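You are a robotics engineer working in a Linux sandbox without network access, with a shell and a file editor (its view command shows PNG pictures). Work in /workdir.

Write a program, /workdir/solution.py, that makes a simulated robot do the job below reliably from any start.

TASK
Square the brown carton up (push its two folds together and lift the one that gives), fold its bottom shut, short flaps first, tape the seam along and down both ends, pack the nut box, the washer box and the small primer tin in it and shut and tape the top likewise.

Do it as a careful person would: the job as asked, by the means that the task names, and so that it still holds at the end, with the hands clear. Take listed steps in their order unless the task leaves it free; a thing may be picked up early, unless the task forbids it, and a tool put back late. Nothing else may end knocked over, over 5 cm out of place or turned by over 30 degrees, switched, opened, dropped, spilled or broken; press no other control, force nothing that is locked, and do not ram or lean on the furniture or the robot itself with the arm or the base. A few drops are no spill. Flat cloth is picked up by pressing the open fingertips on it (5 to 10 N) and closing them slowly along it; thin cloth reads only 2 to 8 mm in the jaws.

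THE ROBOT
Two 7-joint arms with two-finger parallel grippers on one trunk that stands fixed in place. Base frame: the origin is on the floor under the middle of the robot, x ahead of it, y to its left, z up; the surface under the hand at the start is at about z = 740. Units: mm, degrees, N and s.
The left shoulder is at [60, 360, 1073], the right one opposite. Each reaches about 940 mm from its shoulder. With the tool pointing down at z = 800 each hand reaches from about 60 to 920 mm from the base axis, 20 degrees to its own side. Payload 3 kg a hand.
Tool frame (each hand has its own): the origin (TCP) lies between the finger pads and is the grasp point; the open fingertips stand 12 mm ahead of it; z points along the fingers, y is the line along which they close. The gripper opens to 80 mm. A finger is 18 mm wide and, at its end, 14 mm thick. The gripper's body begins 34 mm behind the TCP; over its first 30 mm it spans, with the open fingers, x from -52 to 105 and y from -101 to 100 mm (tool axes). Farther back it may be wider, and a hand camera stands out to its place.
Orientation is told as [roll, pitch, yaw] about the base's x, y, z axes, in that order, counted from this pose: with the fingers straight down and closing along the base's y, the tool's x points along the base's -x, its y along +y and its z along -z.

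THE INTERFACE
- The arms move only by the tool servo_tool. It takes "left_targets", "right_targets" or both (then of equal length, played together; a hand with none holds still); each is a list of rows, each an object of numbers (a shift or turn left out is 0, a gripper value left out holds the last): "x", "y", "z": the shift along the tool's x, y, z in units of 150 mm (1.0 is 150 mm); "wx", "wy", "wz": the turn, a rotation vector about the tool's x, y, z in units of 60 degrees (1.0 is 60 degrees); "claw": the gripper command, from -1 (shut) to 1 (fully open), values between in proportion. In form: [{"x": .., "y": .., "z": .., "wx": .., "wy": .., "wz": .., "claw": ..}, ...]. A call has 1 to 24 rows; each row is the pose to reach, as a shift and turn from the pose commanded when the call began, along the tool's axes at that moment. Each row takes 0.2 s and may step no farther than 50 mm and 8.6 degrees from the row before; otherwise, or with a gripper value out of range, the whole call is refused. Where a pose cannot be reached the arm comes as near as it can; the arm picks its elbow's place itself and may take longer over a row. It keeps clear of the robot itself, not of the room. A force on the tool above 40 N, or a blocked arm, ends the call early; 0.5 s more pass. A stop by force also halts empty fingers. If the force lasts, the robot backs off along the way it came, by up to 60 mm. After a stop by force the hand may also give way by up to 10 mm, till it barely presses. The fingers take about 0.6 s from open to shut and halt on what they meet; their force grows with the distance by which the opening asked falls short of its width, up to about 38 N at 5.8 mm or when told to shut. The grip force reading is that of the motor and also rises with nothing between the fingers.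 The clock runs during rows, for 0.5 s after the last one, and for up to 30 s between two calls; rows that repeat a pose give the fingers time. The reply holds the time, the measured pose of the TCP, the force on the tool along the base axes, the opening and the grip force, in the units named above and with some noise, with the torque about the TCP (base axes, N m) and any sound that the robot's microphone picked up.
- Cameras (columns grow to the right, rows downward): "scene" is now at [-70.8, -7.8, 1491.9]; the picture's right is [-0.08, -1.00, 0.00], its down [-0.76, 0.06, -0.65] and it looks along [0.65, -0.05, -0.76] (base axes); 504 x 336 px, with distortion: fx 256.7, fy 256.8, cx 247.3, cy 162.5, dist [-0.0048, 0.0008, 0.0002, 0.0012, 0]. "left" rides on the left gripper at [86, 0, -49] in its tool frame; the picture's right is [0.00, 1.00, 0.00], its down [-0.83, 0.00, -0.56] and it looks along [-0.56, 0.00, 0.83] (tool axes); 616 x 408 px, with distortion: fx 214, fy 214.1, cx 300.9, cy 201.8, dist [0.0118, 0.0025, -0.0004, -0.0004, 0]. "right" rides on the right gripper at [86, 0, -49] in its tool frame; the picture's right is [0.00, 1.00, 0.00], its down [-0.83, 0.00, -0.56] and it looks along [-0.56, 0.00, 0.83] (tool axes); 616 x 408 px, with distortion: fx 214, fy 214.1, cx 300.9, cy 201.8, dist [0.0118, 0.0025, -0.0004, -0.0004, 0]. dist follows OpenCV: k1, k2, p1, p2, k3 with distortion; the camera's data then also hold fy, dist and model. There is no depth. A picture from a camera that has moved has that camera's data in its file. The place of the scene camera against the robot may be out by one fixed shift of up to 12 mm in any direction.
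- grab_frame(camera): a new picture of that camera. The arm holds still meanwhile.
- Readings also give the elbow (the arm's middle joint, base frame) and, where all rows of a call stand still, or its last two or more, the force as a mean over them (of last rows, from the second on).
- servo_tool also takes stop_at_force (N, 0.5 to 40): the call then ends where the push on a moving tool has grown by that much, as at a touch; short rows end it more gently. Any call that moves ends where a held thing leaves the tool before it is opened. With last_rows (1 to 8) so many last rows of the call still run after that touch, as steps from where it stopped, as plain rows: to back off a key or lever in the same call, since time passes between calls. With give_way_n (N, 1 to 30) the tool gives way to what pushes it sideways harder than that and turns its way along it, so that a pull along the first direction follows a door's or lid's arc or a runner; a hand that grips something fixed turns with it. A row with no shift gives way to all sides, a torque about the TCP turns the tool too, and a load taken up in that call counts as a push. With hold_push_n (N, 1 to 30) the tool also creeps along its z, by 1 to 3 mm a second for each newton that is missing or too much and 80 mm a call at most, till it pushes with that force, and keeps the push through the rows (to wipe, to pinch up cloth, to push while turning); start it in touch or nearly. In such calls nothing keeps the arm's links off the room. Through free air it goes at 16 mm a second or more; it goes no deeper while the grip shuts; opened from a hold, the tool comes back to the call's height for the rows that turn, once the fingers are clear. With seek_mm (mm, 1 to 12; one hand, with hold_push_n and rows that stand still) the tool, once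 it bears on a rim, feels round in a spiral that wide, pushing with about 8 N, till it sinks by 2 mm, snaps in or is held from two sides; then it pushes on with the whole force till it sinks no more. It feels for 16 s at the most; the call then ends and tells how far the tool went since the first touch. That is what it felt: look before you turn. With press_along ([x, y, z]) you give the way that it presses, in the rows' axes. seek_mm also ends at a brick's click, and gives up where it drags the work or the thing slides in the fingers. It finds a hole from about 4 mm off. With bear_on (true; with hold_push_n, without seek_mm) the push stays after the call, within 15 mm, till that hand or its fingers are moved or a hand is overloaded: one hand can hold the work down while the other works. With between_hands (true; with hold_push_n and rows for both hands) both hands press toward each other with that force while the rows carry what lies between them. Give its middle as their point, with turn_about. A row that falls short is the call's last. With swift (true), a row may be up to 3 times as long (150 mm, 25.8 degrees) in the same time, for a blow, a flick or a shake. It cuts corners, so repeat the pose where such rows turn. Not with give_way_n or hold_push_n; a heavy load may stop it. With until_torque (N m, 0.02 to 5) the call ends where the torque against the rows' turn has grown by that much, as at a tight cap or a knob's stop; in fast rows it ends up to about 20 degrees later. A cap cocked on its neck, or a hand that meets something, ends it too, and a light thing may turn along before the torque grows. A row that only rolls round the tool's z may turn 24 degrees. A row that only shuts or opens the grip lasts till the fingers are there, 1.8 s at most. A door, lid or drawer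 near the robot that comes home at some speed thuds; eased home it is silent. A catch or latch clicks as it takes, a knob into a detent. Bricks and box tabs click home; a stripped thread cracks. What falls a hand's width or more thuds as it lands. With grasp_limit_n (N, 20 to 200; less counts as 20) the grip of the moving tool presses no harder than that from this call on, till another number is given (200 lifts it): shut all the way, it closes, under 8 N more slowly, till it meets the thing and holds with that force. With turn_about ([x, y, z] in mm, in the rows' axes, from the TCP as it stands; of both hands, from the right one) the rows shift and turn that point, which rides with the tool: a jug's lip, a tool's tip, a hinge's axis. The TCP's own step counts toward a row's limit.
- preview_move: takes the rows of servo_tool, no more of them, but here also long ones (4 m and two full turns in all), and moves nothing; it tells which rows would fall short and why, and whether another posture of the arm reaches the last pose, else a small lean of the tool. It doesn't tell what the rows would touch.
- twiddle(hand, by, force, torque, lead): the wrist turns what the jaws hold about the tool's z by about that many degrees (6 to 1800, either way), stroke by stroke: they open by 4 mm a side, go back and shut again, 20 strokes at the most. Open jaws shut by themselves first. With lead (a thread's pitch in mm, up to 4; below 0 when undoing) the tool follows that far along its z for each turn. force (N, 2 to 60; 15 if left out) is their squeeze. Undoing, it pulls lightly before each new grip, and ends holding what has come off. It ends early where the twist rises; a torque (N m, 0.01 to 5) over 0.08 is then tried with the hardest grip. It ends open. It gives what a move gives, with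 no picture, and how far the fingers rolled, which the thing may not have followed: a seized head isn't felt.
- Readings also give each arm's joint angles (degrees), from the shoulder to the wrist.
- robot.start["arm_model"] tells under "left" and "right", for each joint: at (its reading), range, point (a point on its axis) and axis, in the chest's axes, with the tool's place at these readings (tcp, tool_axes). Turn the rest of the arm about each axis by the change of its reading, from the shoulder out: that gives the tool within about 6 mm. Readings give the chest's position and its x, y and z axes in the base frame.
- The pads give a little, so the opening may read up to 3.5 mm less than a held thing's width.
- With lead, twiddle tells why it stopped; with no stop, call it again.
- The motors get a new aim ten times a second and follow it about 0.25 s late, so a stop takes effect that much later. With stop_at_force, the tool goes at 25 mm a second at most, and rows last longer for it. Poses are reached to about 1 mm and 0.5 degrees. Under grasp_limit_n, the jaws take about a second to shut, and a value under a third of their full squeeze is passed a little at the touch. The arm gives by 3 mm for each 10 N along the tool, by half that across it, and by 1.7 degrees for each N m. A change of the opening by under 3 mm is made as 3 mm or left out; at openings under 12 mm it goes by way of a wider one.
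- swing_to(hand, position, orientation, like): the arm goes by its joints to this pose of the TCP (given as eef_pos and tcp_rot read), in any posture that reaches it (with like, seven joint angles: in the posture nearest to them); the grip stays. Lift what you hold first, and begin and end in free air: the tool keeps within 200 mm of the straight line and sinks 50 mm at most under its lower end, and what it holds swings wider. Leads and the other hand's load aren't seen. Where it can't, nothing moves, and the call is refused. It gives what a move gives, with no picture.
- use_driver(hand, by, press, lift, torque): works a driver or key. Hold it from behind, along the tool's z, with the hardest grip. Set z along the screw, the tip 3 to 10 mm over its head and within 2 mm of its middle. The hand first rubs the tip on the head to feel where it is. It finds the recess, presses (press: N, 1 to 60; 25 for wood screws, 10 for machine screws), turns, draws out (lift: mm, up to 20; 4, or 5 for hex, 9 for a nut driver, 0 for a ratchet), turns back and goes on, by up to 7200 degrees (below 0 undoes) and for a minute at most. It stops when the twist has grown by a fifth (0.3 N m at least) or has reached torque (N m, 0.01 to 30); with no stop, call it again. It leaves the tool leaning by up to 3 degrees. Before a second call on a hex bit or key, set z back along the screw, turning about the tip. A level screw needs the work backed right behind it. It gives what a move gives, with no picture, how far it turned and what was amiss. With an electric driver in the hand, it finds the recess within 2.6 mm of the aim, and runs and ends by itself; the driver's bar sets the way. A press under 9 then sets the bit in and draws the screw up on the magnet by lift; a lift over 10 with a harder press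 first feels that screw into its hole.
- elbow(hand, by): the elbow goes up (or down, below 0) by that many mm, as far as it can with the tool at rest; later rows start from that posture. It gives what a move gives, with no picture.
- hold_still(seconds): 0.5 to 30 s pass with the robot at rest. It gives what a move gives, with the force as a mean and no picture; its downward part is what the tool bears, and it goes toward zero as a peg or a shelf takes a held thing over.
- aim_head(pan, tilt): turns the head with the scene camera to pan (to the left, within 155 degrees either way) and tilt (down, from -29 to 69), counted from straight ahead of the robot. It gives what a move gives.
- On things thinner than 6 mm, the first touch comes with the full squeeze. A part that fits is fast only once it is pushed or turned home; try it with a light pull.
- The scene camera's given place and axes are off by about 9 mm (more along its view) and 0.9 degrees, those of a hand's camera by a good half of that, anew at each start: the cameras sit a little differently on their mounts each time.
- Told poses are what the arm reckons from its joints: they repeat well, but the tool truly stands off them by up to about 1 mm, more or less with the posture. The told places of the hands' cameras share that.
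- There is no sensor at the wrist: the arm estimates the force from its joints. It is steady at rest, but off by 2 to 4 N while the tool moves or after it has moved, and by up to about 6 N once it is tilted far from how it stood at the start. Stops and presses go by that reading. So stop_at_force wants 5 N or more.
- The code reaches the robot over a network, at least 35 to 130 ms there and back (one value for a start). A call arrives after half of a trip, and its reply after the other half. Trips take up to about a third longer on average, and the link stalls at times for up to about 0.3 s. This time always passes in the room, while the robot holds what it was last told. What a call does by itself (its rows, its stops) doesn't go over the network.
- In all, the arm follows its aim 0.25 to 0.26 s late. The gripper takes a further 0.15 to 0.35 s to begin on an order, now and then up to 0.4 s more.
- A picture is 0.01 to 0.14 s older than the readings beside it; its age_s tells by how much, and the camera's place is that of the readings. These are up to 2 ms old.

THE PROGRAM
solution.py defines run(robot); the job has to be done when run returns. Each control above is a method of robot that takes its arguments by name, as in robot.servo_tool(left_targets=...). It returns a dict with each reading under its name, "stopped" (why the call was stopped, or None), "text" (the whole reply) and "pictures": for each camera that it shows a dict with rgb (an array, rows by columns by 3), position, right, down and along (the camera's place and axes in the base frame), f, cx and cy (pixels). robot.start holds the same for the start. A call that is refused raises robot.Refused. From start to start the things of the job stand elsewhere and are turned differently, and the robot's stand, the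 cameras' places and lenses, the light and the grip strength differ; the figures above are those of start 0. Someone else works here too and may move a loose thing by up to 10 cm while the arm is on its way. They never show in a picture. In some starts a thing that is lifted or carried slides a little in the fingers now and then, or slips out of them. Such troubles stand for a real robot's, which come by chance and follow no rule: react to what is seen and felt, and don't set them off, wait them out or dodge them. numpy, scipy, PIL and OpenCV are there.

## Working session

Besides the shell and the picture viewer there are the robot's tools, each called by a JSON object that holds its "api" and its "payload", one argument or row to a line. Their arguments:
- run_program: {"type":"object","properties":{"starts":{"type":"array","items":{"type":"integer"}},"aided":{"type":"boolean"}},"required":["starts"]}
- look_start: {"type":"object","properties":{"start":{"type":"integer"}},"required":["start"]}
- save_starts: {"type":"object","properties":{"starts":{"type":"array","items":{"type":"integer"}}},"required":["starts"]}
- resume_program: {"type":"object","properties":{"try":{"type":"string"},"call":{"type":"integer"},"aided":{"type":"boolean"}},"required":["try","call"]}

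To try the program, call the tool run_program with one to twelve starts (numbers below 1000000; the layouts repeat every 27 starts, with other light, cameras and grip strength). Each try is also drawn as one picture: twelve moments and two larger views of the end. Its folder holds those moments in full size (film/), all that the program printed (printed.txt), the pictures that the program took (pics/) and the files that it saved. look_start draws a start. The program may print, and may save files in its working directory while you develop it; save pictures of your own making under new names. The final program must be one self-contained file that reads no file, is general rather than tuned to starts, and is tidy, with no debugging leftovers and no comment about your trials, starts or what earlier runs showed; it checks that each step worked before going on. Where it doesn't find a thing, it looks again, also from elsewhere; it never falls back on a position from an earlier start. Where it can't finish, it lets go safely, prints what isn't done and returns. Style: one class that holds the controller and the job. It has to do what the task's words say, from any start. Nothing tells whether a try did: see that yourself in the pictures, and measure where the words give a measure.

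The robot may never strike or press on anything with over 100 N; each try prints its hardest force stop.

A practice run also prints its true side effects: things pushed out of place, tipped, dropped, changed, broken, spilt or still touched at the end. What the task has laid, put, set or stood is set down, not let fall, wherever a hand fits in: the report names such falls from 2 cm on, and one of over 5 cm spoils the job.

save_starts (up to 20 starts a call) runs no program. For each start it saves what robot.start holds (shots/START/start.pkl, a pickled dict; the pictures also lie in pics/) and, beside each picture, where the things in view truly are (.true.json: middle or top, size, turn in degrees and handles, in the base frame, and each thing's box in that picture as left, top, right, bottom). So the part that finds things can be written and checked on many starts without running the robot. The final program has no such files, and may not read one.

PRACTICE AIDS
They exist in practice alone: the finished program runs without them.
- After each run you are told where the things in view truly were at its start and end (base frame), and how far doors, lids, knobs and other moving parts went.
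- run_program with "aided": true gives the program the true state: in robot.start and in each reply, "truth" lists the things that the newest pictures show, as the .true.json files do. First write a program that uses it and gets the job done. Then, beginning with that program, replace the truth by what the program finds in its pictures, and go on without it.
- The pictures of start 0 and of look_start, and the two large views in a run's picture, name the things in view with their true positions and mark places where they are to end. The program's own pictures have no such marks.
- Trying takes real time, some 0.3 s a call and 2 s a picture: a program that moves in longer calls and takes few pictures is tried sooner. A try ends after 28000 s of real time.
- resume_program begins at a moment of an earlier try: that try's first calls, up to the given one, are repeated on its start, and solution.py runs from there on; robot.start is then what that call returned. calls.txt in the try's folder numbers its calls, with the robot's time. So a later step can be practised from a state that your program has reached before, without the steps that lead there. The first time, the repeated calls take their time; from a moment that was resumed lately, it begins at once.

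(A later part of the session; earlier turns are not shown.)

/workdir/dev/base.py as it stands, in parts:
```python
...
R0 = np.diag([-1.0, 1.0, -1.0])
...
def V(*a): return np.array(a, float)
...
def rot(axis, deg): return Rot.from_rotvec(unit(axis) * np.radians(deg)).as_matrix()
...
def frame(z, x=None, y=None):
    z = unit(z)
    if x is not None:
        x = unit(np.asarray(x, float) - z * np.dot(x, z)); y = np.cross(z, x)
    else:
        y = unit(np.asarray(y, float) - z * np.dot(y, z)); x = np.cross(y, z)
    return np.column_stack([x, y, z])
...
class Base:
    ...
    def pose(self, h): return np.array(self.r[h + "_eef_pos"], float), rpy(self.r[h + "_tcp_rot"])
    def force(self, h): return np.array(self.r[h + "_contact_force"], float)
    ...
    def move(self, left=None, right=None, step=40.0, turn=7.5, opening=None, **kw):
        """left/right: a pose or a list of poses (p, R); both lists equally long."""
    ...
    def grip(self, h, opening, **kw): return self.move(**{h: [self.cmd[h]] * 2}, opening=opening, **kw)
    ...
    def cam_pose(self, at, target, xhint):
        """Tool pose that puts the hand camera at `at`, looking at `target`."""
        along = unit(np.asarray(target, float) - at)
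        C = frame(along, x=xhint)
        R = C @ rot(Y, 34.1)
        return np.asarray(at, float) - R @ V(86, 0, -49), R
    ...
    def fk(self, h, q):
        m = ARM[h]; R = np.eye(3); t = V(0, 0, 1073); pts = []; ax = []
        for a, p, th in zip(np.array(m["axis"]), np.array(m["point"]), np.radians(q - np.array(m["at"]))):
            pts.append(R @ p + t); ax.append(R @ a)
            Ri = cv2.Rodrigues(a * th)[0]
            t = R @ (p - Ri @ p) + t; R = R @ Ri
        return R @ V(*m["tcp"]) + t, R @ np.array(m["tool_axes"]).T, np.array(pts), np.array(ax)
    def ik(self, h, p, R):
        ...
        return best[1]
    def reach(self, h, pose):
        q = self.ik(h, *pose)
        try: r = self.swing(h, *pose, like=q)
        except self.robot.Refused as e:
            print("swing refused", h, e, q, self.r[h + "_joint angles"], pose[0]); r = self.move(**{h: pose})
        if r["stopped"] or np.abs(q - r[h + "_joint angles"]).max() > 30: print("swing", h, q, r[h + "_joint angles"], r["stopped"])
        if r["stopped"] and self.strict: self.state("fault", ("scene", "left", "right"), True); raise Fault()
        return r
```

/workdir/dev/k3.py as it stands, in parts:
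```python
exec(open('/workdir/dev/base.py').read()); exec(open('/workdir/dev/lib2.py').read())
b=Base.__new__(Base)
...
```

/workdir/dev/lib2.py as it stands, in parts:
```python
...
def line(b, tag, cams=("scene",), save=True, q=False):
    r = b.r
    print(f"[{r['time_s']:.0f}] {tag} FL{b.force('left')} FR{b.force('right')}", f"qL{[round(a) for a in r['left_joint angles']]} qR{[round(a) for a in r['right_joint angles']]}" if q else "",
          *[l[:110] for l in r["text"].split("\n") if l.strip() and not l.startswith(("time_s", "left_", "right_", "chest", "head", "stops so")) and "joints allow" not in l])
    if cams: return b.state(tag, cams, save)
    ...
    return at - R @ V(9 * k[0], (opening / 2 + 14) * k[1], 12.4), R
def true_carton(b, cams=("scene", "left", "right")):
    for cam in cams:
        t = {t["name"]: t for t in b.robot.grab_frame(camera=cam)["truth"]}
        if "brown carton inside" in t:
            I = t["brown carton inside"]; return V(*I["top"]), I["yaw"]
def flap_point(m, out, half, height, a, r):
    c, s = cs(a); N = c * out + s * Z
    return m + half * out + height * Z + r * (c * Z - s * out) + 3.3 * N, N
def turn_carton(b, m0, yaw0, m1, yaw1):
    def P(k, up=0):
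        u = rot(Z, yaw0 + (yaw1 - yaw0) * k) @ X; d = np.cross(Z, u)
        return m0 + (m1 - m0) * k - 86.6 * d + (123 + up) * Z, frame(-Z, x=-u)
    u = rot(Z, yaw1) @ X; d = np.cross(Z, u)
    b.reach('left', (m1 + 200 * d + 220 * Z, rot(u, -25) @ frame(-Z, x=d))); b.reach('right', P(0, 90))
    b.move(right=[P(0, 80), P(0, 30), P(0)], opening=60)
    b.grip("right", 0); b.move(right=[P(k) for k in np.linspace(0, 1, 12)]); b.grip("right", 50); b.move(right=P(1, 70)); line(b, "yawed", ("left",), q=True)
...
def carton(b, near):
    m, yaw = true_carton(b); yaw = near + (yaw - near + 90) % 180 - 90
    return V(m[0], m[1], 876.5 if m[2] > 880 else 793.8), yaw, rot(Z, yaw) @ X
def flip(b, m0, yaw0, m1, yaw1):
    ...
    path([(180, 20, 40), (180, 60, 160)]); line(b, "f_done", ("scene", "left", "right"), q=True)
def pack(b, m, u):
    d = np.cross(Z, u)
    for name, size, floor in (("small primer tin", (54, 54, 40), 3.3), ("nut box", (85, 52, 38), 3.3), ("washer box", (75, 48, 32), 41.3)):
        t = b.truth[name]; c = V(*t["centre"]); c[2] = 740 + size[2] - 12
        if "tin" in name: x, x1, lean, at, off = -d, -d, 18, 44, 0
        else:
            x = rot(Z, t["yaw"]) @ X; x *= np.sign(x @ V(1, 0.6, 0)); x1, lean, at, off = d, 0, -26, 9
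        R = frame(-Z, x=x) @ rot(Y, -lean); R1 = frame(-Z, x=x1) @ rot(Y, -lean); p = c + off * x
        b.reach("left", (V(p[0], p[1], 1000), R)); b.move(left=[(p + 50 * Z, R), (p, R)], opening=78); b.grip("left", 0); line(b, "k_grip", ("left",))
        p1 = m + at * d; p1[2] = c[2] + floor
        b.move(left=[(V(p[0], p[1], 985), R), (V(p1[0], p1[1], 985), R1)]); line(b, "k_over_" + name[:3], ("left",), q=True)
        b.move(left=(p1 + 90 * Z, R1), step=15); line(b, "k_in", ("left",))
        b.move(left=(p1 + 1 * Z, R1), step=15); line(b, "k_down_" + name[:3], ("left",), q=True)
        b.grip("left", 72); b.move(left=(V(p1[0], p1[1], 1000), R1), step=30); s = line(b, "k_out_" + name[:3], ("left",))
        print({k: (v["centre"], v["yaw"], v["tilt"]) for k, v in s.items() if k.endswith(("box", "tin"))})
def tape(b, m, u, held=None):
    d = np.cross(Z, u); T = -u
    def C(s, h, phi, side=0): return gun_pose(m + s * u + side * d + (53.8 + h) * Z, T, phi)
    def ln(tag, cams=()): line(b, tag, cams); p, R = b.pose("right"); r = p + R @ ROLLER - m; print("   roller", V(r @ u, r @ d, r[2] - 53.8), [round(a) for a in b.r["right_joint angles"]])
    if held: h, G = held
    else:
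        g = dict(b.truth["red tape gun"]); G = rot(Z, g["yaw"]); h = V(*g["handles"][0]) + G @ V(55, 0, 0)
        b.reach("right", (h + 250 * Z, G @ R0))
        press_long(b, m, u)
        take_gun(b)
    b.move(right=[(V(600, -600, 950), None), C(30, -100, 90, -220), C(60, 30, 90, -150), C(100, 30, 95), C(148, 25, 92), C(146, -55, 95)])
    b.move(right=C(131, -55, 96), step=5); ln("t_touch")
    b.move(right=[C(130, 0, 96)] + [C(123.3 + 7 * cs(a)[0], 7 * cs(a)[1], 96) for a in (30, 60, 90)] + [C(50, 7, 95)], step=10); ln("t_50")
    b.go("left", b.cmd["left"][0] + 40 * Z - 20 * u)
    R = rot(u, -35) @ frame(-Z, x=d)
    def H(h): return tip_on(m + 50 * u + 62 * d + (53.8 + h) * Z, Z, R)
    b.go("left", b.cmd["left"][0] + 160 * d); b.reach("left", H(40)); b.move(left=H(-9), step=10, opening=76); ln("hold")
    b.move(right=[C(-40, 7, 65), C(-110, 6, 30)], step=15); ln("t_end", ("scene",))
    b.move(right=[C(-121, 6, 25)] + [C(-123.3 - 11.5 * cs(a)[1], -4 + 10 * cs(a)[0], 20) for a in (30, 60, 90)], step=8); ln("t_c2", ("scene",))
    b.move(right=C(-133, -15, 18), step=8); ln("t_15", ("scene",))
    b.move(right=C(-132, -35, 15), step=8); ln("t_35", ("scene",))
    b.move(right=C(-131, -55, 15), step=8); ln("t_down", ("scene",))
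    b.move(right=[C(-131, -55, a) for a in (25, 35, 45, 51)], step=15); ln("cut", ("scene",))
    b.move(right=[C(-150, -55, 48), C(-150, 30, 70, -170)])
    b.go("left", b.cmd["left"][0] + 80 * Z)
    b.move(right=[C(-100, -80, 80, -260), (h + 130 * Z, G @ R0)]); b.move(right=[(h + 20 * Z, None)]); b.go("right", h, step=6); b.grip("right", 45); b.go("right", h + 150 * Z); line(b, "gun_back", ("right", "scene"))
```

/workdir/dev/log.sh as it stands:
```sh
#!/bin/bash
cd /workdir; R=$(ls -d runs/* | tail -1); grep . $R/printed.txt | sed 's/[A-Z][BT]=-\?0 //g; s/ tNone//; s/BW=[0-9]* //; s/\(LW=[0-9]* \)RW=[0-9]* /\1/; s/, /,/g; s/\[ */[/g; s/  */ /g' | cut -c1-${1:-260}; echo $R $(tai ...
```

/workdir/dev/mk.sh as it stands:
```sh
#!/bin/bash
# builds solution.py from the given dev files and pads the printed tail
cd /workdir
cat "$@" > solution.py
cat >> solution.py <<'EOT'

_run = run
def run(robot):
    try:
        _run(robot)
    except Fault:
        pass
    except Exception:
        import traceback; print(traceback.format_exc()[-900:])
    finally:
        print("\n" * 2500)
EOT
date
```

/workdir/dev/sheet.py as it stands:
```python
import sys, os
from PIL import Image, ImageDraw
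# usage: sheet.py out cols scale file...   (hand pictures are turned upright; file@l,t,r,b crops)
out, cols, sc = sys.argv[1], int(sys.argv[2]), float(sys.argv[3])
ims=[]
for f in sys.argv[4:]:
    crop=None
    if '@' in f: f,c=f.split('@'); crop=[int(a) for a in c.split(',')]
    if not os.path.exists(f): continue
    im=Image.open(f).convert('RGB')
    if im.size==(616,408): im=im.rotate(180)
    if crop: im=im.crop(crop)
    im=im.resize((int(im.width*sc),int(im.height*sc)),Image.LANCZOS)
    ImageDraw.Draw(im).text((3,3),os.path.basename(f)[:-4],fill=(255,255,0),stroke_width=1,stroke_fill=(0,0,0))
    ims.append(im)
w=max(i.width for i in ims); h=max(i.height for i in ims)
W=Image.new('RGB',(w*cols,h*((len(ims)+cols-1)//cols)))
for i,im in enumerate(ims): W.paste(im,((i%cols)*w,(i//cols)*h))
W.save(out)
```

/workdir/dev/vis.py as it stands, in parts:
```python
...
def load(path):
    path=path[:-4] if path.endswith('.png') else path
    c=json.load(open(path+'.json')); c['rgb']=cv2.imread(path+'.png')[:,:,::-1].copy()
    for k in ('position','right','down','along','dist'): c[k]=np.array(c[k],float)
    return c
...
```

```bash
cd /workdir && tail -30 runs/042_start7/calls.txt | cut -c1-150; ls runs/042_start7; python3 -c "
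import json
for n in 'slr':
    j=json.load(open('runs/042_start7/f_done_%s.json'%n))
    for t in j['truth']: print(n,t)
"; nproc; free -g
```

```text
134 185.9 s servo_tool
135 187.2 s servo_tool
136 188.8 s servo_tool
137 190.0 s servo_tool
138 191.3 s servo_tool
139 191.5 s grab_frame
140 191.6 s grab_frame
141 194.0 s swing_to
142 197.2 s swing_to
143 198.6 s servo_tool
144 199.8 s servo_tool
145 199.9 s grab_frame
146 200.9 s servo_tool
147 201.0 s grab_frame
148 203.2 s servo_tool
149 203.3 s grab_frame
150 205.5 s servo_tool
151 205.6 s grab_frame
152 207.8 s servo_tool
153 207.9 s grab_frame
154 210.1 s servo_tool
155 210.2 s grab_frame
156 212.2 s servo_tool
157 214.0 s servo_tool
158 214.1 s grab_frame
159 214.2 s grab_frame
160 214.3 s grab_frame
161 214.4 s grab_frame
162 214.5 s grab_frame
163 214.6 s grab_frame
calls.txt
f135_s.json
f135_s.png
f180_s.json
f180_s.png
f45_s.json
f45_s.png
f90_s.json
f90_s.png
f_done_l.json
f_done_l.png
f_done_r.json
f_done_r.png
f_done_s.json
f_done_s.png
f_hold_s.json
f_hold_s.png
f_lift_s.json
f_lift_s.png
film
film.png
pics
printed.txt
solution.py
s {'name': 'brown carton', 'centre': [600.0, -306.0, 792.0], 'size': [240.0, 101.0, 4.0], 'yaw': 180.0, 'tilt': 90, 'foot_top_z': [742.0, 843.0]}
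s {'name': 'nut box', 'centre': [702.0, 14.0, 759.0], 'size': [85.0, 52.0, 38.0], 'yaw': -88.0, 'tilt': 0, 'foot_top_z': [740.0, 778.0]}
s {'name': 'small primer tin', 'centre': [629.0, 113.0, 760.0], 'size': [54.0, 54.0, 40.0], 'yaw': 17.0, 'tilt': 0, 'foot_top_z': [740.0, 780.0]}
s {'name': 'brown carton back top flap', 'centre': [601.0, -133.0, 886.0], 'handles': [[601.0, -133.0, 921.0]], 'moves': 'turns', 'axis': [1.0, -0.01, 0.0], 'pivot': [601.0, -132.0, 843.0], 'now': 0.6, 'shut_open': [90.0, 0.0]}
s {'name': 'brown carton front top flap', 'centre': [600.0, -306.0, 886.0], 'handles': [[600.0, -305.0, 921.0]], 'moves': 'turns', 'axis': [-1.0, 0.01, 0.0], 'pivot': [600.0, -306.0, 843.0], 'now': 0.6, 'shut_open': [90.0, 0.0]}
s {'name': 'brown carton back wall', 'centre': [601.0, -132.0, 792.0], 'moves': 'turns', 'axis': [0.0, 0.0, -1.0], 'pivot': [481.0, -133.0, 792.0], 'now': 90.2, 'shut_open': [90.0, 0.0]}
s {'name': 'brown carton right top flap', 'centre': [479.0, -218.0, 882.0], 'handles': [[479.0, -218.0, 917.0]], 'moves': 'turns', 'axis': [0.0, 1.0, 0.0], 'pivot': [479.0, -218.0, 839.0], 'now': -0.0, 'shut_open': [90.0, 0.0]}
s {'name': 'brown carton left top flap', 'centre': [722.0, -220.0, 882.0], 'handles': [[722.0, -220.0, 917.0]], 'moves': 'turns', 'axis': [0.0, -1.0, 0.0], 'pivot': [722.0, -220.0, 839.0], 'now': 0.0, 'shut_open': [90.0, 0.0]}
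s {'name': 'brown carton back bottom flap', 'centre': [601.0, -176.0, 742.0], 'handles': [[561.0, -210.0, 742.0]], 'moves': 'turns', 'axis': [-1.0, 0.01, 0.0], 'pivot': [601.0, -132.0, 742.0], 'now': 90.2, 'shut_open': [90.0, 0.0]}
s {'name': 'brown carton front bottom flap', 'centre': [600.0, -263.0, 742.0], 'handles': [[640.0, -228.0, 742.0]], 'moves': 'turns', 'axis': [1.0, -0.01, 0.0], 'pivot': [600.0, -306.0, 742.0], 'now': 90.2, 'shut_open': [90.0, 0.0]}
s {'name': 'brown carton right wall', 'centre': [479.0, -218.0, 792.0], 'moves': 'turns', 'axis': [0.0, 0.0, -1.0], 'pivot': [480.0, -303.0, 792.0], 'now': 89.8, 'shut_open': [90.0, 0.0]}
s {'name': 'brown carton left wall', 'centre': [722.0, -220.0, 792.0], 'moves': 'turns', 'axis': [0.0, 0.0, -1.0], 'pivot': [721.0, -135.0, 792.0], 'now': 89.8, 'shut_open': [90.0, 0.0]}
s {'name': 'brown carton right bottom flap', 'centre': [522.0, -219.0, 746.0], 'handles': [[557.0, -246.0, 746.0]], 'moves': 'turns', 'axis': [0.0, -1.0, 0.0], 'pivot': [479.0, -218.0, 746.0], 'now': 90.0, 'shut_open': [90.0, 0.0]}
s {'name': 'brown carton left bottom flap', 'centre': [679.0, -220.0, 746.0], 'handles': [[645.0, -192.0, 746.0]], 'moves': 'turns', 'axis': [0.0, 1.0, 0.0], 'pivot': [722.0, -220.0, 746.0], 'now': 89.9, 'shut_open': [90.0, 0.0]}
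s {'name': 'red tape gun', 'centre': [698.0, -668.0, 769.0], 'size': [307.0, 125.0, 58.0], 'yaw': 6.0, 'tilt': 0, 'foot_top_z': [740.0, 798.0], 'handles': [[607.0, -694.0, 769.0]]}
l {'name': 'brown carton', 'centre': [600.0, -306.0, 792.0], 'size': [240.0, 101.0, 4.0], 'yaw': 180.0, 'tilt': 90, 'foot_top_z': [742.0, 843.0]}
l {'name': 'nut box', 'centre': [702.0, 14.0, 759.0], 'size': [85.0, 52.0, 38.0], 'yaw': -88.0, 'tilt': 0, 'foot_top_z': [740.0, 778.0]}
l {'name': 'small primer tin', 'centre': [629.0, 113.0, 760.0], 'size': [54.0, 54.0, 40.0], 'yaw': 17.0, 'tilt': 0, 'foot_top_z': [740.0, 780.0]}
l {'name': 'brown carton back top flap', 'centre': [601.0, -133.0, 886.0], 'handles': [[601.0, -133.0, 921.0]], 'moves': 'turns', 'axis': [1.0, -0.01, 0.0], 'pivot': [601.0, -132.0, 843.0], 'now': 0.6, 'shut_open': [90.0, 0.0]}
l {'name': 'brown carton front top flap', 'centre': [600.0, -306.0, 886.0], 'handles': [[600.0, -305.0, 921.0]], 'moves': 'turns', 'axis': [-1.0, 0.01, 0.0], 'pivot': [600.0, -306.0, 843.0], 'now': 0.6, 'shut_open': [90.0, 0.0]}
l {'name': 'brown carton back wall', 'centre': [601.0, -132.0, 792.0], 'moves': 'turns', 'axis': [0.0, 0.0, -1.0], 'pivot': [481.0, -133.0, 792.0], 'now': 90.2, 'shut_open': [90.0, 0.0]}
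l {'name': 'brown carton right top flap', 'centre': [479.0, -218.0, 882.0], 'handles': [[479.0, -218.0, 917.0]], 'moves': 'turns', 'axis': [0.0, 1.0, 0.0], 'pivot': [479.0, -218.0, 839.0], 'now': -0.0, 'shut_open': [90.0, 0.0]}
l {'name': 'brown carton left top flap', 'centre': [722.0, -220.0, 882.0], 'handles': [[722.0, -220.0, 917.0]], 'moves': 'turns', 'axis': [0.0, -1.0, 0.0], 'pivot': [722.0, -220.0, 839.0], 'now': 0.0, 'shut_open': [90.0, 0.0]}
l {'name': 'brown carton front bottom flap', 'centre': [600.0, -263.0, 742.0], 'handles': [[640.0, -228.0, 742.0]], 'moves': 'turns', 'axis': [1.0, -0.01, 0.0], 'pivot': [600.0, -306.0, 742.0], 'now': 90.2, 'shut_open': [90.0, 0.0]}
l {'name': 'brown carton right wall', 'centre': [479.0, -218.0, 792.0], 'moves': 'turns', 'axis': [0.0, 0.0, -1.0], 'pivot': [480.0, -303.0, 792.0], 'now': 89.8, 'shut_open': [90.0, 0.0]}
l {'name': 'brown carton left wall', 'centre': [722.0, -220.0, 792.0], 'moves': 'turns', 'axis': [0.0, 0.0, -1.0], 'pivot': [721.0, -135.0, 792.0], 'now': 89.8, 'shut_open': [90.0, 0.0]}
l {'name': 'brown carton right bottom flap', 'centre': [522.0, -219.0, 746.0], 'handles': [[557.0, -246.0, 746.0]], 'moves': 'turns', 'axis': [0.0, -1.0, 0.0], 'pivot': [479.0, -218.0, 746.0], 'now': 90.0, 'shut_open': [90.0, 0.0]}
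l {'name': 'brown carton left bottom flap', 'centre': [679.0, -220.0, 746.0], 'handles': [[645.0, -192.0, 746.0]], 'moves': 'turns', 'axis': [0.0, 1.0, 0.0], 'pivot': [722.0, -220.0, 746.0], 'now': 89.9, 'shut_open': [90.0, 0.0]}
l {'name': 'red tape gun', 'centre': [698.0, -668.0, 769.0], 'size': [307.0, 125.0, 58.0], 'yaw': 6.0, 'tilt': 0, 'foot_top_z': [740.0, 798.0], 'handles': [[607.0, -694.0, 769.0]]}
r {'name': 'brown carton', 'centre': [600.0, -306.0, 792.0], 'size': [240.0, 101.0, 4.0], 'yaw': 180.0, 'tilt': 90, 'foot_top_z': [742.0, 843.0]}
r {'name': 'nut box', 'centre': [702.0, 14.0, 759.0], 'size': [85.0, 52.0, 38.0], 'yaw': -88.0, 'tilt': 0, 'foot_top_z': [740.0, 778.0]}
r {'name': 'washer box', 'centre': [828.0, 53.0, 756.0], 'size': [75.0, 48.0, 32.0], 'yaw': -174.0, 'tilt': 0, 'foot_top_z': [740.0, 772.0]}
r {'name': 'small primer tin', 'centre': [629.0, 113.0, 760.0], 'size': [54.0, 54.0, 40.0], 'yaw': 17.0, 'tilt': 0, 'foot_top_z': [740.0, 780.0]}
r {'name': 'brown carton back top flap', 'centre': [601.0, -133.0, 886.0], 'handles': [[601.0, -133.0, 921.0]], 'moves': 'turns', 'axis': [1.0, -0.01, 0.0], 'pivot': [601.0, -132.0, 843.0], 'now': 0.6, 'shut_open': [90.0, 0.0]}
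r {'name': 'brown carton front top flap', 'centre': [600.0, -306.0, 886.0], 'handles': [[600.0, -305.0, 921.0]], 'moves': 'turns', 'axis': [-1.0, 0.01, 0.0], 'pivot': [600.0, -306.0, 843.0], 'now': 0.6, 'shut_open': [90.0, 0.0]}
r {'name': 'brown carton back wall', 'centre': [601.0, -132.0, 792.0], 'moves': 'turns', 'axis': [0.0, 0.0, -1.0], 'pivot': [481.0, -133.0, 792.0], 'now': 90.2, 'shut_open': [90.0, 0.0]}
r {'name': 'brown carton right top flap', 'centre': [479.0, -218.0, 882.0], 'handles': [[479.0, -218.0, 917.0]], 'moves': 'turns', 'axis': [0.0, 1.0, 0.0], 'pivot': [479.0, -218.0, 839.0], 'now': -0.0, 'shut_open': [90.0, 0.0]}
r {'name': 'brown carton left top flap', 'centre': [722.0, -220.0, 882.0], 'handles': [[722.0, -220.0, 917.0]], 'moves': 'turns', 'axis': [0.0, -1.0, 0.0], 'pivot': [722.0, -220.0, 839.0], 'now': 0.0, 'shut_open': [90.0, 0.0]}
r {'name': 'brown carton back bottom flap', 'centre': [601.0, -176.0, 742.0], 'handles': [[561.0, -210.0, 742.0]], 'moves': 'turns', 'axis': [-1.0, 0.01, 0.0], 'pivot': [601.0, -132.0, 742.0], 'now': 90.2, 'shut_open': [90.0, 0.0]}
r {'name': 'brown carton front bottom flap', 'centre': [600.0, -263.0, 742.0], 'handles': [[640.0, -228.0, 742.0]], 'moves': 'turns', 'axis': [1.0, -0.01, 0.0], 'pivot': [600.0, -306.0, 742.0], 'now': 90.2, 'shut_open': [90.0, 0.0]}
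r {'name': 'brown carton right wall', 'centre': [479.0, -218.0, 792.0], 'moves': 'turns', 'axis': [0.0, 0.0, -1.0], 'pivot': [480.0, -303.0, 792.0], 'now': 89.8, 'shut_open': [90.0, 0.0]}
r {'name': 'brown carton left wall', 'centre': [722.0, -220.0, 792.0], 'moves': 'turns', 'axis': [0.0, 0.0, -1.0], 'pivot': [721.0, -135.0, 792.0], 'now': 89.8, 'shut_open': [90.0, 0.0]}
r {'name': 'brown carton right bottom flap', 'centre': [522.0, -219.0, 746.0], 'handles': [[557.0, -246.0, 746.0]], 'moves': 'turns', 'axis': [0.0, -1.0, 0.0], 'pivot': [479.0, -218.0, 746.0], 'now': 90.0, 'shut_open': [90.0, 0.0]}
r {'name': 'brown carton left bottom flap', 'centre': [679.0, -220.0, 746.0], 'handles': [[645.0, -192.0, 746.0]], 'moves': 'turns', 'axis': [0.0, 1.0, 0.0], 'pivot': [722.0, -220.0, 746.0], 'now': 89.9, 'shut_open': [90.0, 0.0]}
r {'name': 'red tape gun', 'centre': [698.0, -668.0, 769.0], 'size': [307.0, 125.0, 58.0], 'yaw': 6.0, 'tilt': 0, 'foot_top_z': [740.0, 798.0], 'handles': [[607.0, -694.0, 769.0]]}
2
               total        used        free      shared  buff/cache   available
Mem:               3           0           3           0           0           3
Swap:              0           0           0
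```

```bash
cd /workdir && python3 dev/sheet.py pics/a.png 2 1.3 runs/042_start7/f_done_s.png runs/042_start7/f_done_l.png runs/042_start7/f_done_r.png runs/042_start7/f90_s.png
```

```text
(no output)
```

View /workdir/pics/a.png

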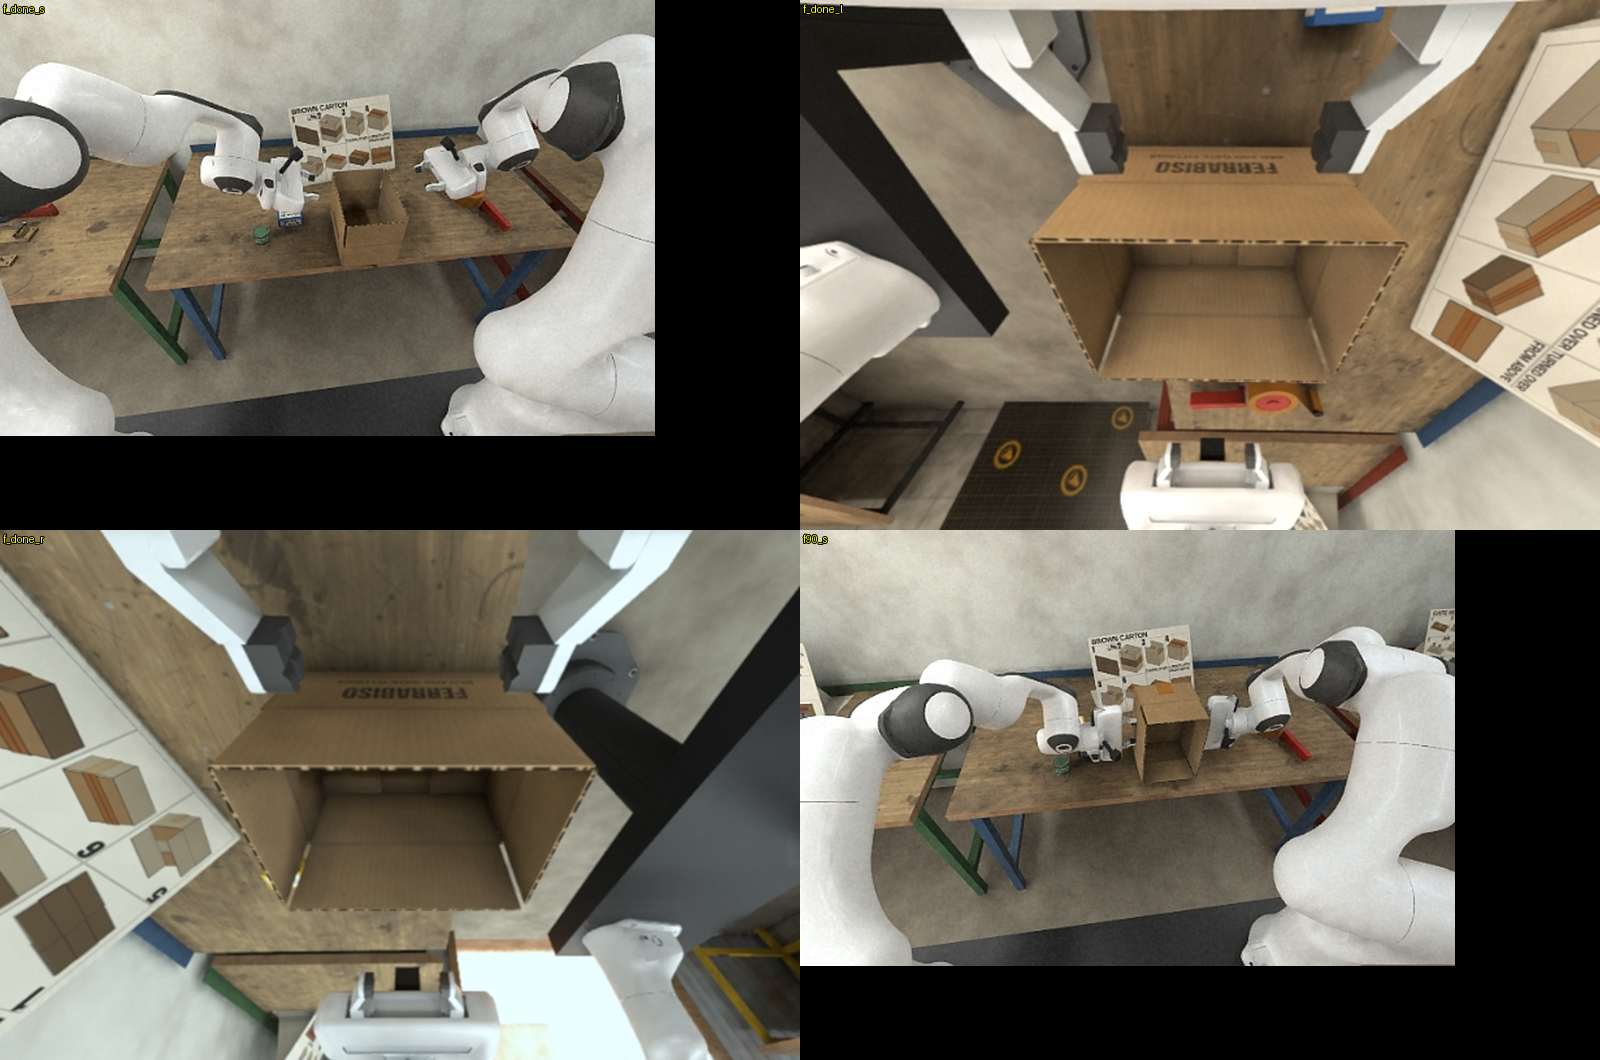

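```bash
cd /workdir && python3 - <<'E'
import re
s=open('dev/lib2.py').read()
a=s.index('def true_carton'); b=s.index('def flap_point')
s=s[:a]+'''def true_carton(b, cams=("scene", "left", "right")):
    t = {}
    for cam in cams:
        t.update({t["name"]: t for t in b.robot.grab_frame(camera=cam)["truth"]})
        if "brown carton" in t and "brown carton back wall" in t:
            return (V(*t["brown carton"]["centre"]) + V(*t["brown carton back wall"]["centre"])) / 2, t["brown carton"]["yaw"]
    print(list(t))
'''+s[b:]
s=s.replace("876.5 if m[2] > 880 else 793.8","876.5 if m[2] > 840 else 792.5")
open('dev/lib2.py','w').write(s)
E
cat > dev/p11.py <<'E'
def run(robot):
    b = Base(robot)
    b.truth.update({"nut box": dict(centre=[702, 14, 759], yaw=-88), "washer box": dict(centre=[828, 53, 756], yaw=-174), "small primer tin": dict(centre=[629, 113, 760], yaw=0)})
    m, yaw, u = carton(b, 0); assert m[2] < 800
    turn_carton(b, m, yaw, V(570, -200, m[2]), -80)
    m, yaw, u = carton(b, -75)
    b.reach("right", b.cam_pose(m + 260 * u + 150 * Z, m + 100 * u, -Z)); line(b, "end_wall", ("right",))
    b.reach("left", b.cam_pose(m - 260 * u + 150 * Z, m - 100 * u, -Z)); line(b, "end_wall", ("left",))
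    pack(b, m, u)
E
dev/mk.sh dev/base.py dev/lib2.py dev/p11.py
```

```text
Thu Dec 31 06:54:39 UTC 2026
```

{"api": "resume_program", "payload": {
  "try": "042_start7",
  "call": 160,
  "aided": true
}}

```text
start 7: the program ran to its end; ended at 217 s after 6 calls; force stops 0; side effects: none; picture: runs/043_start7/film.png
truly, at the start (base frame, mm): brown carton middle [624.0, -200.0, 742.0], turned -83.0 degrees; nut box middle [702.0, 14.0, 759.0], turned -88.0 degrees; brown carton inside top [580.0, -206.0, 828.0], turned -83.0 degrees; washer box middle [828.0, 53.0, 756.0], turned -174.0 degrees; small primer tin middle [629.0, 113.0, 760.0], turned 17.0 degrees; brown carton left bottom flap middle [531.0, -176.0, 749.0], turned to 0.0 degrees (shut 90.0, open 0.0); brown carton front bottom flap middle [531.0, -212.0, 742.0], turned to 0.0 degrees (shut 90.0, open 0.0); brown carton back bottom flap middle [551.0, -380.0, 752.0], turned to 0.0 degrees (shut 90.0, open 0.0); brown carton left wall middle [620.0, -166.0, 749.0], turned to 2.0 degrees (shut 90.0, open 0.0); brown carton back wall middle [644.0, -369.0, 752.0], turned to 178.0 degrees (shut 90.0, open 0.0); brown carton left top flap middle [709.0, -155.0, 749.0], turned to 0.0 degrees (shut 90.0, open 0.0); brown carton front top flap middle [717.0, -189.0, 742.0], turned to 0.0 degrees (shut 90.0, open 0.0); brown carton back top flap middle [738.0, -358.0, 752.0], turned to 0.0 degrees (shut 90.0, open 0.0)
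truly, at the end (base frame, mm): brown carton middle [600.0, -306.0, 792.0], turned 180.0 degrees; nut box middle [702.0, 14.0, 759.0], turned -88.0 degrees; brown carton inside top [601.0, -219.0, 748.0], turned 180.0 degrees; washer box middle [828.0, 53.0, 756.0], turned -174.0 degrees; small primer tin middle [629.0, 113.0, 760.0], turned 17.0 degrees; brown carton front top flap middle [600.0, -306.0, 886.0], turned to 0.6 degrees (shut 90.0, open 0.0); brown carton back top flap middle [601.0, -133.0, 886.0], turned to 0.6 degrees (shut 90.0, open 0.0); brown carton left top flap middle [722.0, -220.0, 882.0], turned to 0.0 degrees (shut 90.0, open 0.0); brown carton back wall middle [601.0, -132.0, 792.0], turned to 90.2 degrees (shut 90.0, open 0.0); brown carton right top flap middle [479.0, -218.0, 882.0], turned to -0.0 degrees (shut 90.0, open 0.0); brown carton left wall middle [722.0, -220.0, 792.0], turned to 89.8 degrees (shut 90.0, open 0.0); brown carton front bottom flap middle [600.0, -263.0, 742.0], turned to 90.2 degrees (shut 90.0, open 0.0); brown carton back bottom flap middle [601.0, -176.0, 742.0], turned to 90.2 degrees (shut 90.0, open 0.0); brown carton left bottom flap middle [679.0, -220.0, 746.0], turned to 89.9 degrees (shut 90.0, open 0.0); brown carton right wall middle [479.0, -218.0, 792.0], turned to 89.8 degrees (shut 90.0, open 0.0); brown carton right bottom flap middle [522.0, -219.0, 746.0], turned to 90.0 degrees (shut 90.0, open 0.0)
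truly, parts that move: brown carton left bottom flap turns from 90 (shut) to 0 (open) degrees: 0 at the start, 0 to 90 on the way, 89.9 at the end; brown carton front bottom flap turns from 90 (shut) to 0 (open) degrees: 0 at the start, 0 to 90.2 on the way, 90.2 at the end; brown carton back bottom flap turns from 90 (shut) to 0 (open) degrees: 0 at the start, 0 to 90.3 on the way, 90.2 at the end; brown carton left wall turns from 90 (shut) to 0 (open) degrees: 2 at the start, 2 to 89.8 on the way, 89.8 at the end; brown carton back wall turns from 90 (shut) to 0 (open) degrees: 178 at the start, 90.2 to 178 on the way, 90.2 at the end; brown carton left top flap turns from 90 (shut) to 0 (open) degrees: 0 at the start, 0 to 0 on the way, 0 at the end; brown carton front top flap turns from 90 (shut) to 0 (open) degrees: 0 at the start, 0 to 0.6 on the way, 0.6 at the end; brown carton back top flap turns from 90 (shut) to 0 (open) degrees: 0 at the start, 0 to 1.5 on the way, 0.6 at the end
```

```bash
cd /workdir && dev/log.sh
```

```text
swing refused left it found no way there; nothing moved [28.5 61.3 9.2 34.3 8.9 97.6 -133.6] [1.3,29.4,28.9,111.0,90.0,49.9,43.7] [767. -165.3 1012.5]
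[216.6] FAULT
 l p[662.2 -98.9 989.5] e[61.9 -40. 15.8] r[28.4 35.9 142.4] F[-2.4 -0.9 -0.9] T[-0.13,-0.22,0.12] o70.0 g0.0 q[44,32,-13,94,67,40,119]
 r p[599.4 -380.5 974.2] e[0. 0.2 0.3] r[-0.4 74.1 -90.4] F[-5.1 1. 1.2] T[-0.01,-0.06,-0.83] o70.0 g0.0 q[-21,24,-2,113,63,93,38]
 left hand out of reach,approached as far as the arm can: row 7 (row 7: joint 7 at its end (1 is at the shoulder); short by 3.0 mm and 2.0 degrees)
 TRUE fault: BB=90 FB=90 LB=90 RB=90 BT=1 FT=1 LW=90 | carton:[600,-306,792] y180.0 t90 inside:[601,-219,748] y180.0
runs/043_start7 165 216.9 s grab_frame 06:55:23
```

```bash
cd /workdir && cat > /tmp/t.py <<'E'
exec(open('dev/base.py').read())
b=Base.__new__(Base)
q0=V(1.3,29.4,28.9,111.0,90.0,49.9,43.7); q1=V(28.5,61.3,9.2,34.3,8.9,97.6,-133.6)
for t in np.linspace(0,1,11):
    p,R,pts,ax=b.fk('left',q0+(q1-q0)*t); print(p,R[:,2].round(2),pts[4])
E
python3 /tmp/t.py
```

```text
[599.8 -59.3 974.3] [ 0.  -1.  -0.3] [ 539.   121.7 1093.4]
[613.2 -81.8 994.2] [-0.1 -1.  -0.3] [ 566.3  108.7 1104.2]
[ 622.1  -99.3 1008.2] [-0.2 -0.9 -0.3] [ 591.    96.4 1114.7]
[ 627.9 -111.9 1016.2] [-0.3 -0.9 -0.3] [ 612.9   84.4 1125. ]
[ 631.9 -119.7 1018.5] [-0.4 -0.8 -0.4] [ 631.6   72.6 1135.3]
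[ 635.1 -123.  1016. ] [-0.4 -0.8 -0.5] [ 646.9   60.5 1145.5]
[ 638.5 -122.1 1010.1] [-0.5 -0.7 -0.6] [ 658.5   48.1 1155.9]
[ 642.8 -117.2 1002.4] [-0.5 -0.5 -0.7] [ 666.1   35.  1166.5]
[ 648.2 -108.8  994.9] [-0.5 -0.4 -0.8] [ 669.4   21.1 1177.3]
[654.5 -97.6 989.4] [-0.4 -0.3 -0.9] [ 668.3    6.5 1188.4]
[661.2 -84.3 987.6] [-0.3 -0.1 -0.9] [ 662.4   -9.  1199.6]
```

```bash
cd /workdir && python3 - <<'E'
s=open('dev/lib2.py').read()
s=s.replace("b.reach('left', (m1 + 200 * d + 220 * Z, rot(u, -25) @ frame(-Z, x=d)))","b.reach('left', (V(520, m1[1] + 330, 1040), frame(-Z, x=Y)))")
a=s.index('def pack'); e=s.index('def tape')
s=s[:a]+'''def pack(b, m, u):
    d = np.cross(Z, u)
    for name, high, floor, side, off in (("nut box", 38, 3.5, -1, 11), ("washer box", 32, 3.5, 1, 16), ("small primer tin", 40, 41.5, -1, 0)):
        t = b.truth[name]; c = V(*t["centre"]); c[2] = 740 + high - 14
        x1 = -side * d
        if "tin" in name: x = x1
        else: x = rot(Z, t["yaw"]) @ X; x *= np.sign(x @ V(-0.3, 1, 0))
        R = frame(-Z, x=x); R1 = frame(-Z, x=x1); p = c + off * x
        b.reach("left", (V(p[0], p[1], 1000), R)); b.move(left=[(p + 100 * Z, R)], opening=80); line(b, "k_hov_" + name[:3], ("left",))
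        b.move(left=(p, R)); f0 = b.force("left"); b.grip("left", 0, grasp_limit_n=25); line(b, "k_grip_" + name[:3], ("left",)); print(b.r["left_opening"], b.r["left_grip_force"])
        def P(s, z): return V(*(m + side * s * d)[:2], z), R1
        b.move(left=[(V(p[0], p[1], 975), R), P(21, 975)]); line(b, "k_over_" + name[:3], ("left",), q=True); print("weight", b.force("left") - f0)
        b.move(left=[P(21, 935), P(30, 900), P(29, 850)], step=15); line(b, "k_in_" + name[:3], ("left",))
        b.move(left=P(29, c[2] + floor + 0.5), step=15); line(b, "k_down_" + name[:3], ("left",), q=True)
        b.grip("left", 72); b.move(left=[P(27, 860), P(27, 1000)], step=30); s = line(b, "k_out_" + name[:3], ("left",))
        print({k: (v["centre"], v["yaw"], v["tilt"]) for k, v in s.items() if k.endswith(("box", "tin"))})
'''+s[e:]
open('dev/lib2.py','w').write(s)
E
dev/mk.sh dev/base.py dev/lib2.py dev/p11.py
```

```text
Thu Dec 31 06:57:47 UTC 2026
```

{"api": "resume_program", "payload": {
  "try": "042_start7",
  "call": 160,
  "aided": true
}}

```text
start 7: the program ran to its end; ended at 248 s after 24 calls; force stops 0; side effects: parcel left top is still touched; parcel nuts is still touched; picture: runs/044_start7/film.png
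truly, at the start (base frame, mm): brown carton middle [624.0, -200.0, 742.0], turned -83.0 degrees; nut box middle [702.0, 14.0, 759.0], turned -88.0 degrees; brown carton inside top [580.0, -206.0, 828.0], turned -83.0 degrees; washer box middle [828.0, 53.0, 756.0], turned -174.0 degrees; small primer tin middle [629.0, 113.0, 760.0], turned 17.0 degrees; brown carton left bottom flap middle [531.0, -176.0, 749.0], turned to 0.0 degrees (shut 90.0, open 0.0); brown carton front bottom flap middle [531.0, -212.0, 742.0], turned to 0.0 degrees (shut 90.0, open 0.0); brown carton back bottom flap middle [551.0, -380.0, 752.0], turned to 0.0 degrees (shut 90.0, open 0.0); brown carton left wall middle [620.0, -166.0, 749.0], turned to 2.0 degrees (shut 90.0, open 0.0); brown carton back wall middle [644.0, -369.0, 752.0], turned to 178.0 degrees (shut 90.0, open 0.0); brown carton left top flap middle [709.0, -155.0, 749.0], turned to 0.0 degrees (shut 90.0, open 0.0); brown carton front top flap middle [717.0, -189.0, 742.0], turned to 0.0 degrees (shut 90.0, open 0.0); brown carton back top flap middle [738.0, -358.0, 752.0], turned to 0.0 degrees (shut 90.0, open 0.0)
truly, at the end (base frame, mm): brown carton middle [468.0, -394.0, 790.0], turned 172.0 degrees; nut box middle [552.0, -186.0, 971.0], turned -163.0 degrees; brown carton inside top [486.0, -308.0, 747.0], turned 172.0 degrees; washer box middle [828.0, 53.0, 756.0], turned -174.0 degrees; small primer tin middle [629.0, 113.0, 760.0], turned 17.0 degrees; brown carton left top flap middle [587.0, -324.0, 899.0], turned to -1.6 degrees (shut 90.0, open 0.0); brown carton left wall middle [599.0, -324.0, 809.0], turned to 89.8 degrees (shut 90.0, open 0.0); brown carton back top flap middle [476.0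, -222.0, 886.0], turned to 1.0 degrees (shut 90.0, open 0.0); brown carton front top flap middle [454.0, -394.0, 883.0], turned to 0.1 degrees (shut 90.0, open 0.0); brown carton left bottom flap middle [564.0, -318.0, 757.0], turned to 89.9 degrees (shut 90.0, open 0.0); brown carton back wall middle [491.0, -222.0, 793.0], turned to 90.2 degrees (shut 90.0, open 0.0); brown carton front bottom flap middle [481.0, -351.0, 741.0], turned to 90.2 degrees (shut 90.0, open 0.0); brown carton back bottom flap middle [492.0, -265.0, 742.0], turned to 90.2 degrees (shut 90.0, open 0.0); brown carton right top flap middle [347.0, -292.0, 862.0], turned to -0.0 degrees (shut 90.0, open 0.0); brown carton right bottom flap middle [409.0, -298.0, 733.0], turned to 89.9 degrees (shut 90.0, open 0.0); brown carton right wall middle [360.0, -292.0, 773.0], turned to 89.8 degrees (shut 90.0, open 0.0)
truly, parts that move: brown carton left bottom flap turns from 90 (shut) to 0 (open) degrees: 0 at the start, 0 to 89.9 on the way, 89.9 at the end; brown carton front bottom flap turns from 90 (shut) to 0 (open) degrees: 0 at the start, 0 to 90.2 on the way, 90.2 at the end; brown carton back bottom flap turns from 90 (shut) to 0 (open) degrees: 0 at the start, 0 to 90.2 on the way, 90.2 at the end; brown carton left wall turns from 90 (shut) to 0 (open) degrees: 2 at the start, 2 to 89.8 on the way, 89.8 at the end; brown carton back wall turns from 90 (shut) to 0 (open) degrees: 178 at the start, 90.2 to 178 on the way, 90.2 at the end; brown carton left top flap turns from 90 (shut) to 0 (open) degrees: 0 at the start, -3.8 to 0 on the way, -1.6 at the end; brown carton front top flap turns from 90 (shut) to 0 (open) degrees: 0 at the start, 0 to 0.6 on the way, 0.1 at the end; brown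 carton back top flap turns from 90 (shut) to 0 (open) degrees: 0 at the start, 0 to 1 on the way, 1 at the end
```

```bash
cd /workdir && dev/log.sh
```

```text
[229] yawed FL[0.2 0.2 1. ] FR[0.1 -1.4 -1.1] qL[16,-4,11,128,1,56,-64] qR[15,-10,4,144,1,46,98]
 TRUE yawed: BB=90 LB=90 RB=90 BT=1 LW=90 | carton:[484,-216,792] y100.0 t90
[235] end_wall FL[0.3 -2.1 0.4] FR[0.6 -0.7 3.7] 
 TRUE end_wall: BB=90 FB=90 LB=90 RB=90 BT=1 LT=-4 LW=90 | carton:[455,-257,834] y123.0 t90
[237] end_wall FL[0.1 -0.4 0.6] FR[-1.3 -1.4 2.9] 
 TRUE end_wall: BB=90 FB=90 LB=90 RB=90 BT=1 LT=-4 LW=90 | carton:[454,-257,835] y123.0 t90
[240] k_hov_nut FL[-1.1 -0.6 0.7] FR[-0.9 -1.5 4.1] 
 TRUE k_hov_nut: BB=90 FB=90 LB=90 RB=90 BT=1 LT=-4 LW=90 | carton:[454,-257,834] y123.0 t90
[244] k_grip_nut FL[1.3 -1.5 -0.3] FR[0.6 -0.9 4.2] 
 TRUE k_grip_nut: BB=90 FB=90 LB=90 RB=90 BT=1 LT=-4 LW=90 | carton:[454,-256,834] y123.0 t90
51.4 22.1
[248.1] FAULT
 l p[561.7 -183.5 975.6] e[-139.9 -208.5 211.6] r[0.1 0.1 -163. ] F[-1.3 0.5 -1.8] T[-0.13,-0.35,-0.06] o51.4 g22.0 q[36,41,16,74,-12,67,-110]
 r p[598.3 -363.9 913.7] e[-0.6 1.1 -1.6] r[-0.1 -12.8 99.9] F[0.3 -0.4 0.1] T[0.24,0.05,0.0] o49.7 g0.1 q[-9,13,6,127,16,44,-115]
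 left hand out of reach,approached as far as the arm can: row 17 (row 17: the arm would meet the other arm; short by 25.0 mm and 7.0 degrees)
 TRUE fault: BB=90 FB=90 LB=90 RB=90 BT=1 LT=-2 LW=90 | carton:[468,-394,790] y172.0 t89 inside:[486,-308,747] y172.0
runs/044_start7 184 248.4 s grab_frame 06:58:49
```

```bash
cd /workdir && python3 - <<'E'
s=open('dev/base.py').read()
a=s.index('    def reach(self')
s=s[:a]+'''    top = V(600, -220, 930)
    def reach(self, h, pose):
        q0, q1 = V(*self.r[h + "_joint angles"]), self.ik(h, *pose)
        if np.linalg.norm(self.fk(h, q1)[0] - pose[0]) > 3: print("UNREACHABLE", h, pose[0], q1)
        p0 = self.cmd[h][0]; ts = np.linspace(0, 1, 11)
        Rs = [self.cmd[h][1]] + [self.fk(h, q0 + t * (q1 - q0))[1] for t in ts[1:-1]] + [pose[1]]
        Rs = [Rot.from_matrix(R).as_matrix() for R in Rs]
        ps = p0 + ts[:, None] * (pose[0] - p0)
        for p, R in zip(ps, Rs):
            pts = p + BODY @ R.T
            near = np.linalg.norm(pts[:, :2] - self.top[:2], axis=1)
            p[2] += max(0, np.max(np.interp(near, [190, 260], [self.top[2] + 25, 820]) - pts[:, 2]))
        r = self.move(**{h: list(zip(ps, Rs)) + [pose]}, step=49, turn=8.5)
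        if np.abs(q1 - r[h + "_joint angles"]).max() > 30: print("posture", h, q1, r[h + "_joint angles"])
        return r
BODY = np.array([(x, s * y, z) for s in (-1, 1) for x, y, z in [(9, 54, 12.4), (-9, 54, 12.4), (25, 102, -35), (-25, 102, -35), (30, 102, -118), (-30, 102, -118), (-52, 20, -44), (105, 22, -45), (105, 22, -72), (50, 50, -260), (-50, 50, -260)]])
'''
open('dev/base.py','w').write(s)
s=open('dev/p11.py').read()
s=s.replace("    pack(b","    b.reach('right', (V(450, -560, 1050), R0))\n    pack(b")
open('dev/p11.py','w').write(s)
E
dev/mk.sh dev/base.py dev/lib2.py dev/p11.py
```

```text
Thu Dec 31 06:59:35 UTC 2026
```

{"api": "resume_program", "payload": {
  "try": "042_start7",
  "call": 160,
  "aided": true
}}

```text
start 7: the program ran to its end; ended at 281 s after 37 calls; force stops 0; side effects: none; picture: runs/045_start7/film.png
truly, at the start (base frame, mm): brown carton middle [624.0, -200.0, 742.0], turned -83.0 degrees; nut box middle [702.0, 14.0, 759.0], turned -88.0 degrees; brown carton inside top [580.0, -206.0, 828.0], turned -83.0 degrees; washer box middle [828.0, 53.0, 756.0], turned -174.0 degrees; small primer tin middle [629.0, 113.0, 760.0], turned 17.0 degrees; brown carton left bottom flap middle [531.0, -176.0, 749.0], turned to 0.0 degrees (shut 90.0, open 0.0); brown carton front bottom flap middle [531.0, -212.0, 742.0], turned to 0.0 degrees (shut 90.0, open 0.0); brown carton back bottom flap middle [551.0, -380.0, 752.0], turned to 0.0 degrees (shut 90.0, open 0.0); brown carton left wall middle [620.0, -166.0, 749.0], turned to 2.0 degrees (shut 90.0, open 0.0); brown carton back wall middle [644.0, -369.0, 752.0], turned to 178.0 degrees (shut 90.0, open 0.0); brown carton left top flap middle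 [709.0, -155.0, 749.0], turned to 0.0 degrees (shut 90.0, open 0.0); brown carton front top flap middle [717.0, -189.0, 742.0], turned to 0.0 degrees (shut 90.0, open 0.0); brown carton back top flap middle [738.0, -358.0, 752.0], turned to 0.0 degrees (shut 90.0, open 0.0)
truly, at the end (base frame, mm): brown carton middle [485.0, -216.0, 792.0], turned 100.0 degrees; nut box middle [533.0, -208.0, 763.0], turned -170.0 degrees; washer box middle [828.0, 53.0, 756.0], turned -174.0 degrees; small primer tin middle [629.0, 113.0, 760.0], turned 17.0 degrees; brown carton back top flap middle [655.0, -185.0, 886.0], turned to 0.6 degrees (shut 90.0, open 0.0); brown carton right top flap middle [549.0, -80.0, 882.0], turned to -0.0 degrees (shut 90.0, open 0.0); brown carton back wall middle [656.0, -185.0, 792.0], turned to 90.2 degrees (shut 90.0, open 0.0); brown carton left top flap middle [592.0, -320.0, 882.0], turned to 0.0 degrees (shut 90.0, open 0.0); brown carton right wall middle [549.0, -80.0, 792.0], turned to 89.8 degrees (shut 90.0, open 0.0); brown carton right bottom flap middle [557.0, -123.0, 746.0], turned to 89.9 degrees (shut 90.0, open 0.0); brown carton back bottom flap middle [613.0, -192.0, 742.0], turned to 90.2 degrees (shut 90.0, open 0.0); brown carton left wall middle [592.0, -320.0, 792.0], turned to 89.8 degrees (shut 90.0, open 0.0); brown carton front top flap middle [485.0, -215.0, 886.0], turned to 0.6 degrees (shut 90.0, open 0.0); carton leaflet middle [1020.0, -226.0, 873.0], turned -79.0 degrees; red tape gun middle [698.0, -668.0, 769.0], turned 6.0 degrees; brown carton left bottom flap middle [584.0, -278.0, 746.0], turned to 89.9 degrees (shut 90.0, open 0.0)
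truly, parts that move: brown carton left bottom flap turns from 90 (shut) to 0 (open) degrees: 0 at the start, 0 to 89.9 on the way, 89.9 at the end; brown carton front bottom flap turns from 90 (shut) to 0 (open) degrees: 0 at the start, 0 to 90.2 on the way, 90.2 at the end; brown carton back bottom flap turns from 90 (shut) to 0 (open) degrees: 0 at the start, 0 to 90.2 on the way, 90.2 at the end; brown carton left wall turns from 90 (shut) to 0 (open) degrees: 2 at the start, 2 to 89.8 on the way, 89.8 at the end; brown carton back wall turns from 90 (shut) to 0 (open) degrees: 178 at the start, 90.2 to 178 on the way, 90.2 at the end; brown carton left top flap turns from 90 (shut) to 0 (open) degrees: 0 at the start, 0 to 0 on the way, 0 at the end; brown carton front top flap turns from 90 (shut) to 0 (open) degrees: 0 at the start, 0 to 1 on the way, 0.6 at the end; brown carton back top flap turns from 90 (shut) to 0 (open) degrees: 0 at the start, 0 to 0.6 on the way, 0.6 at the end
```

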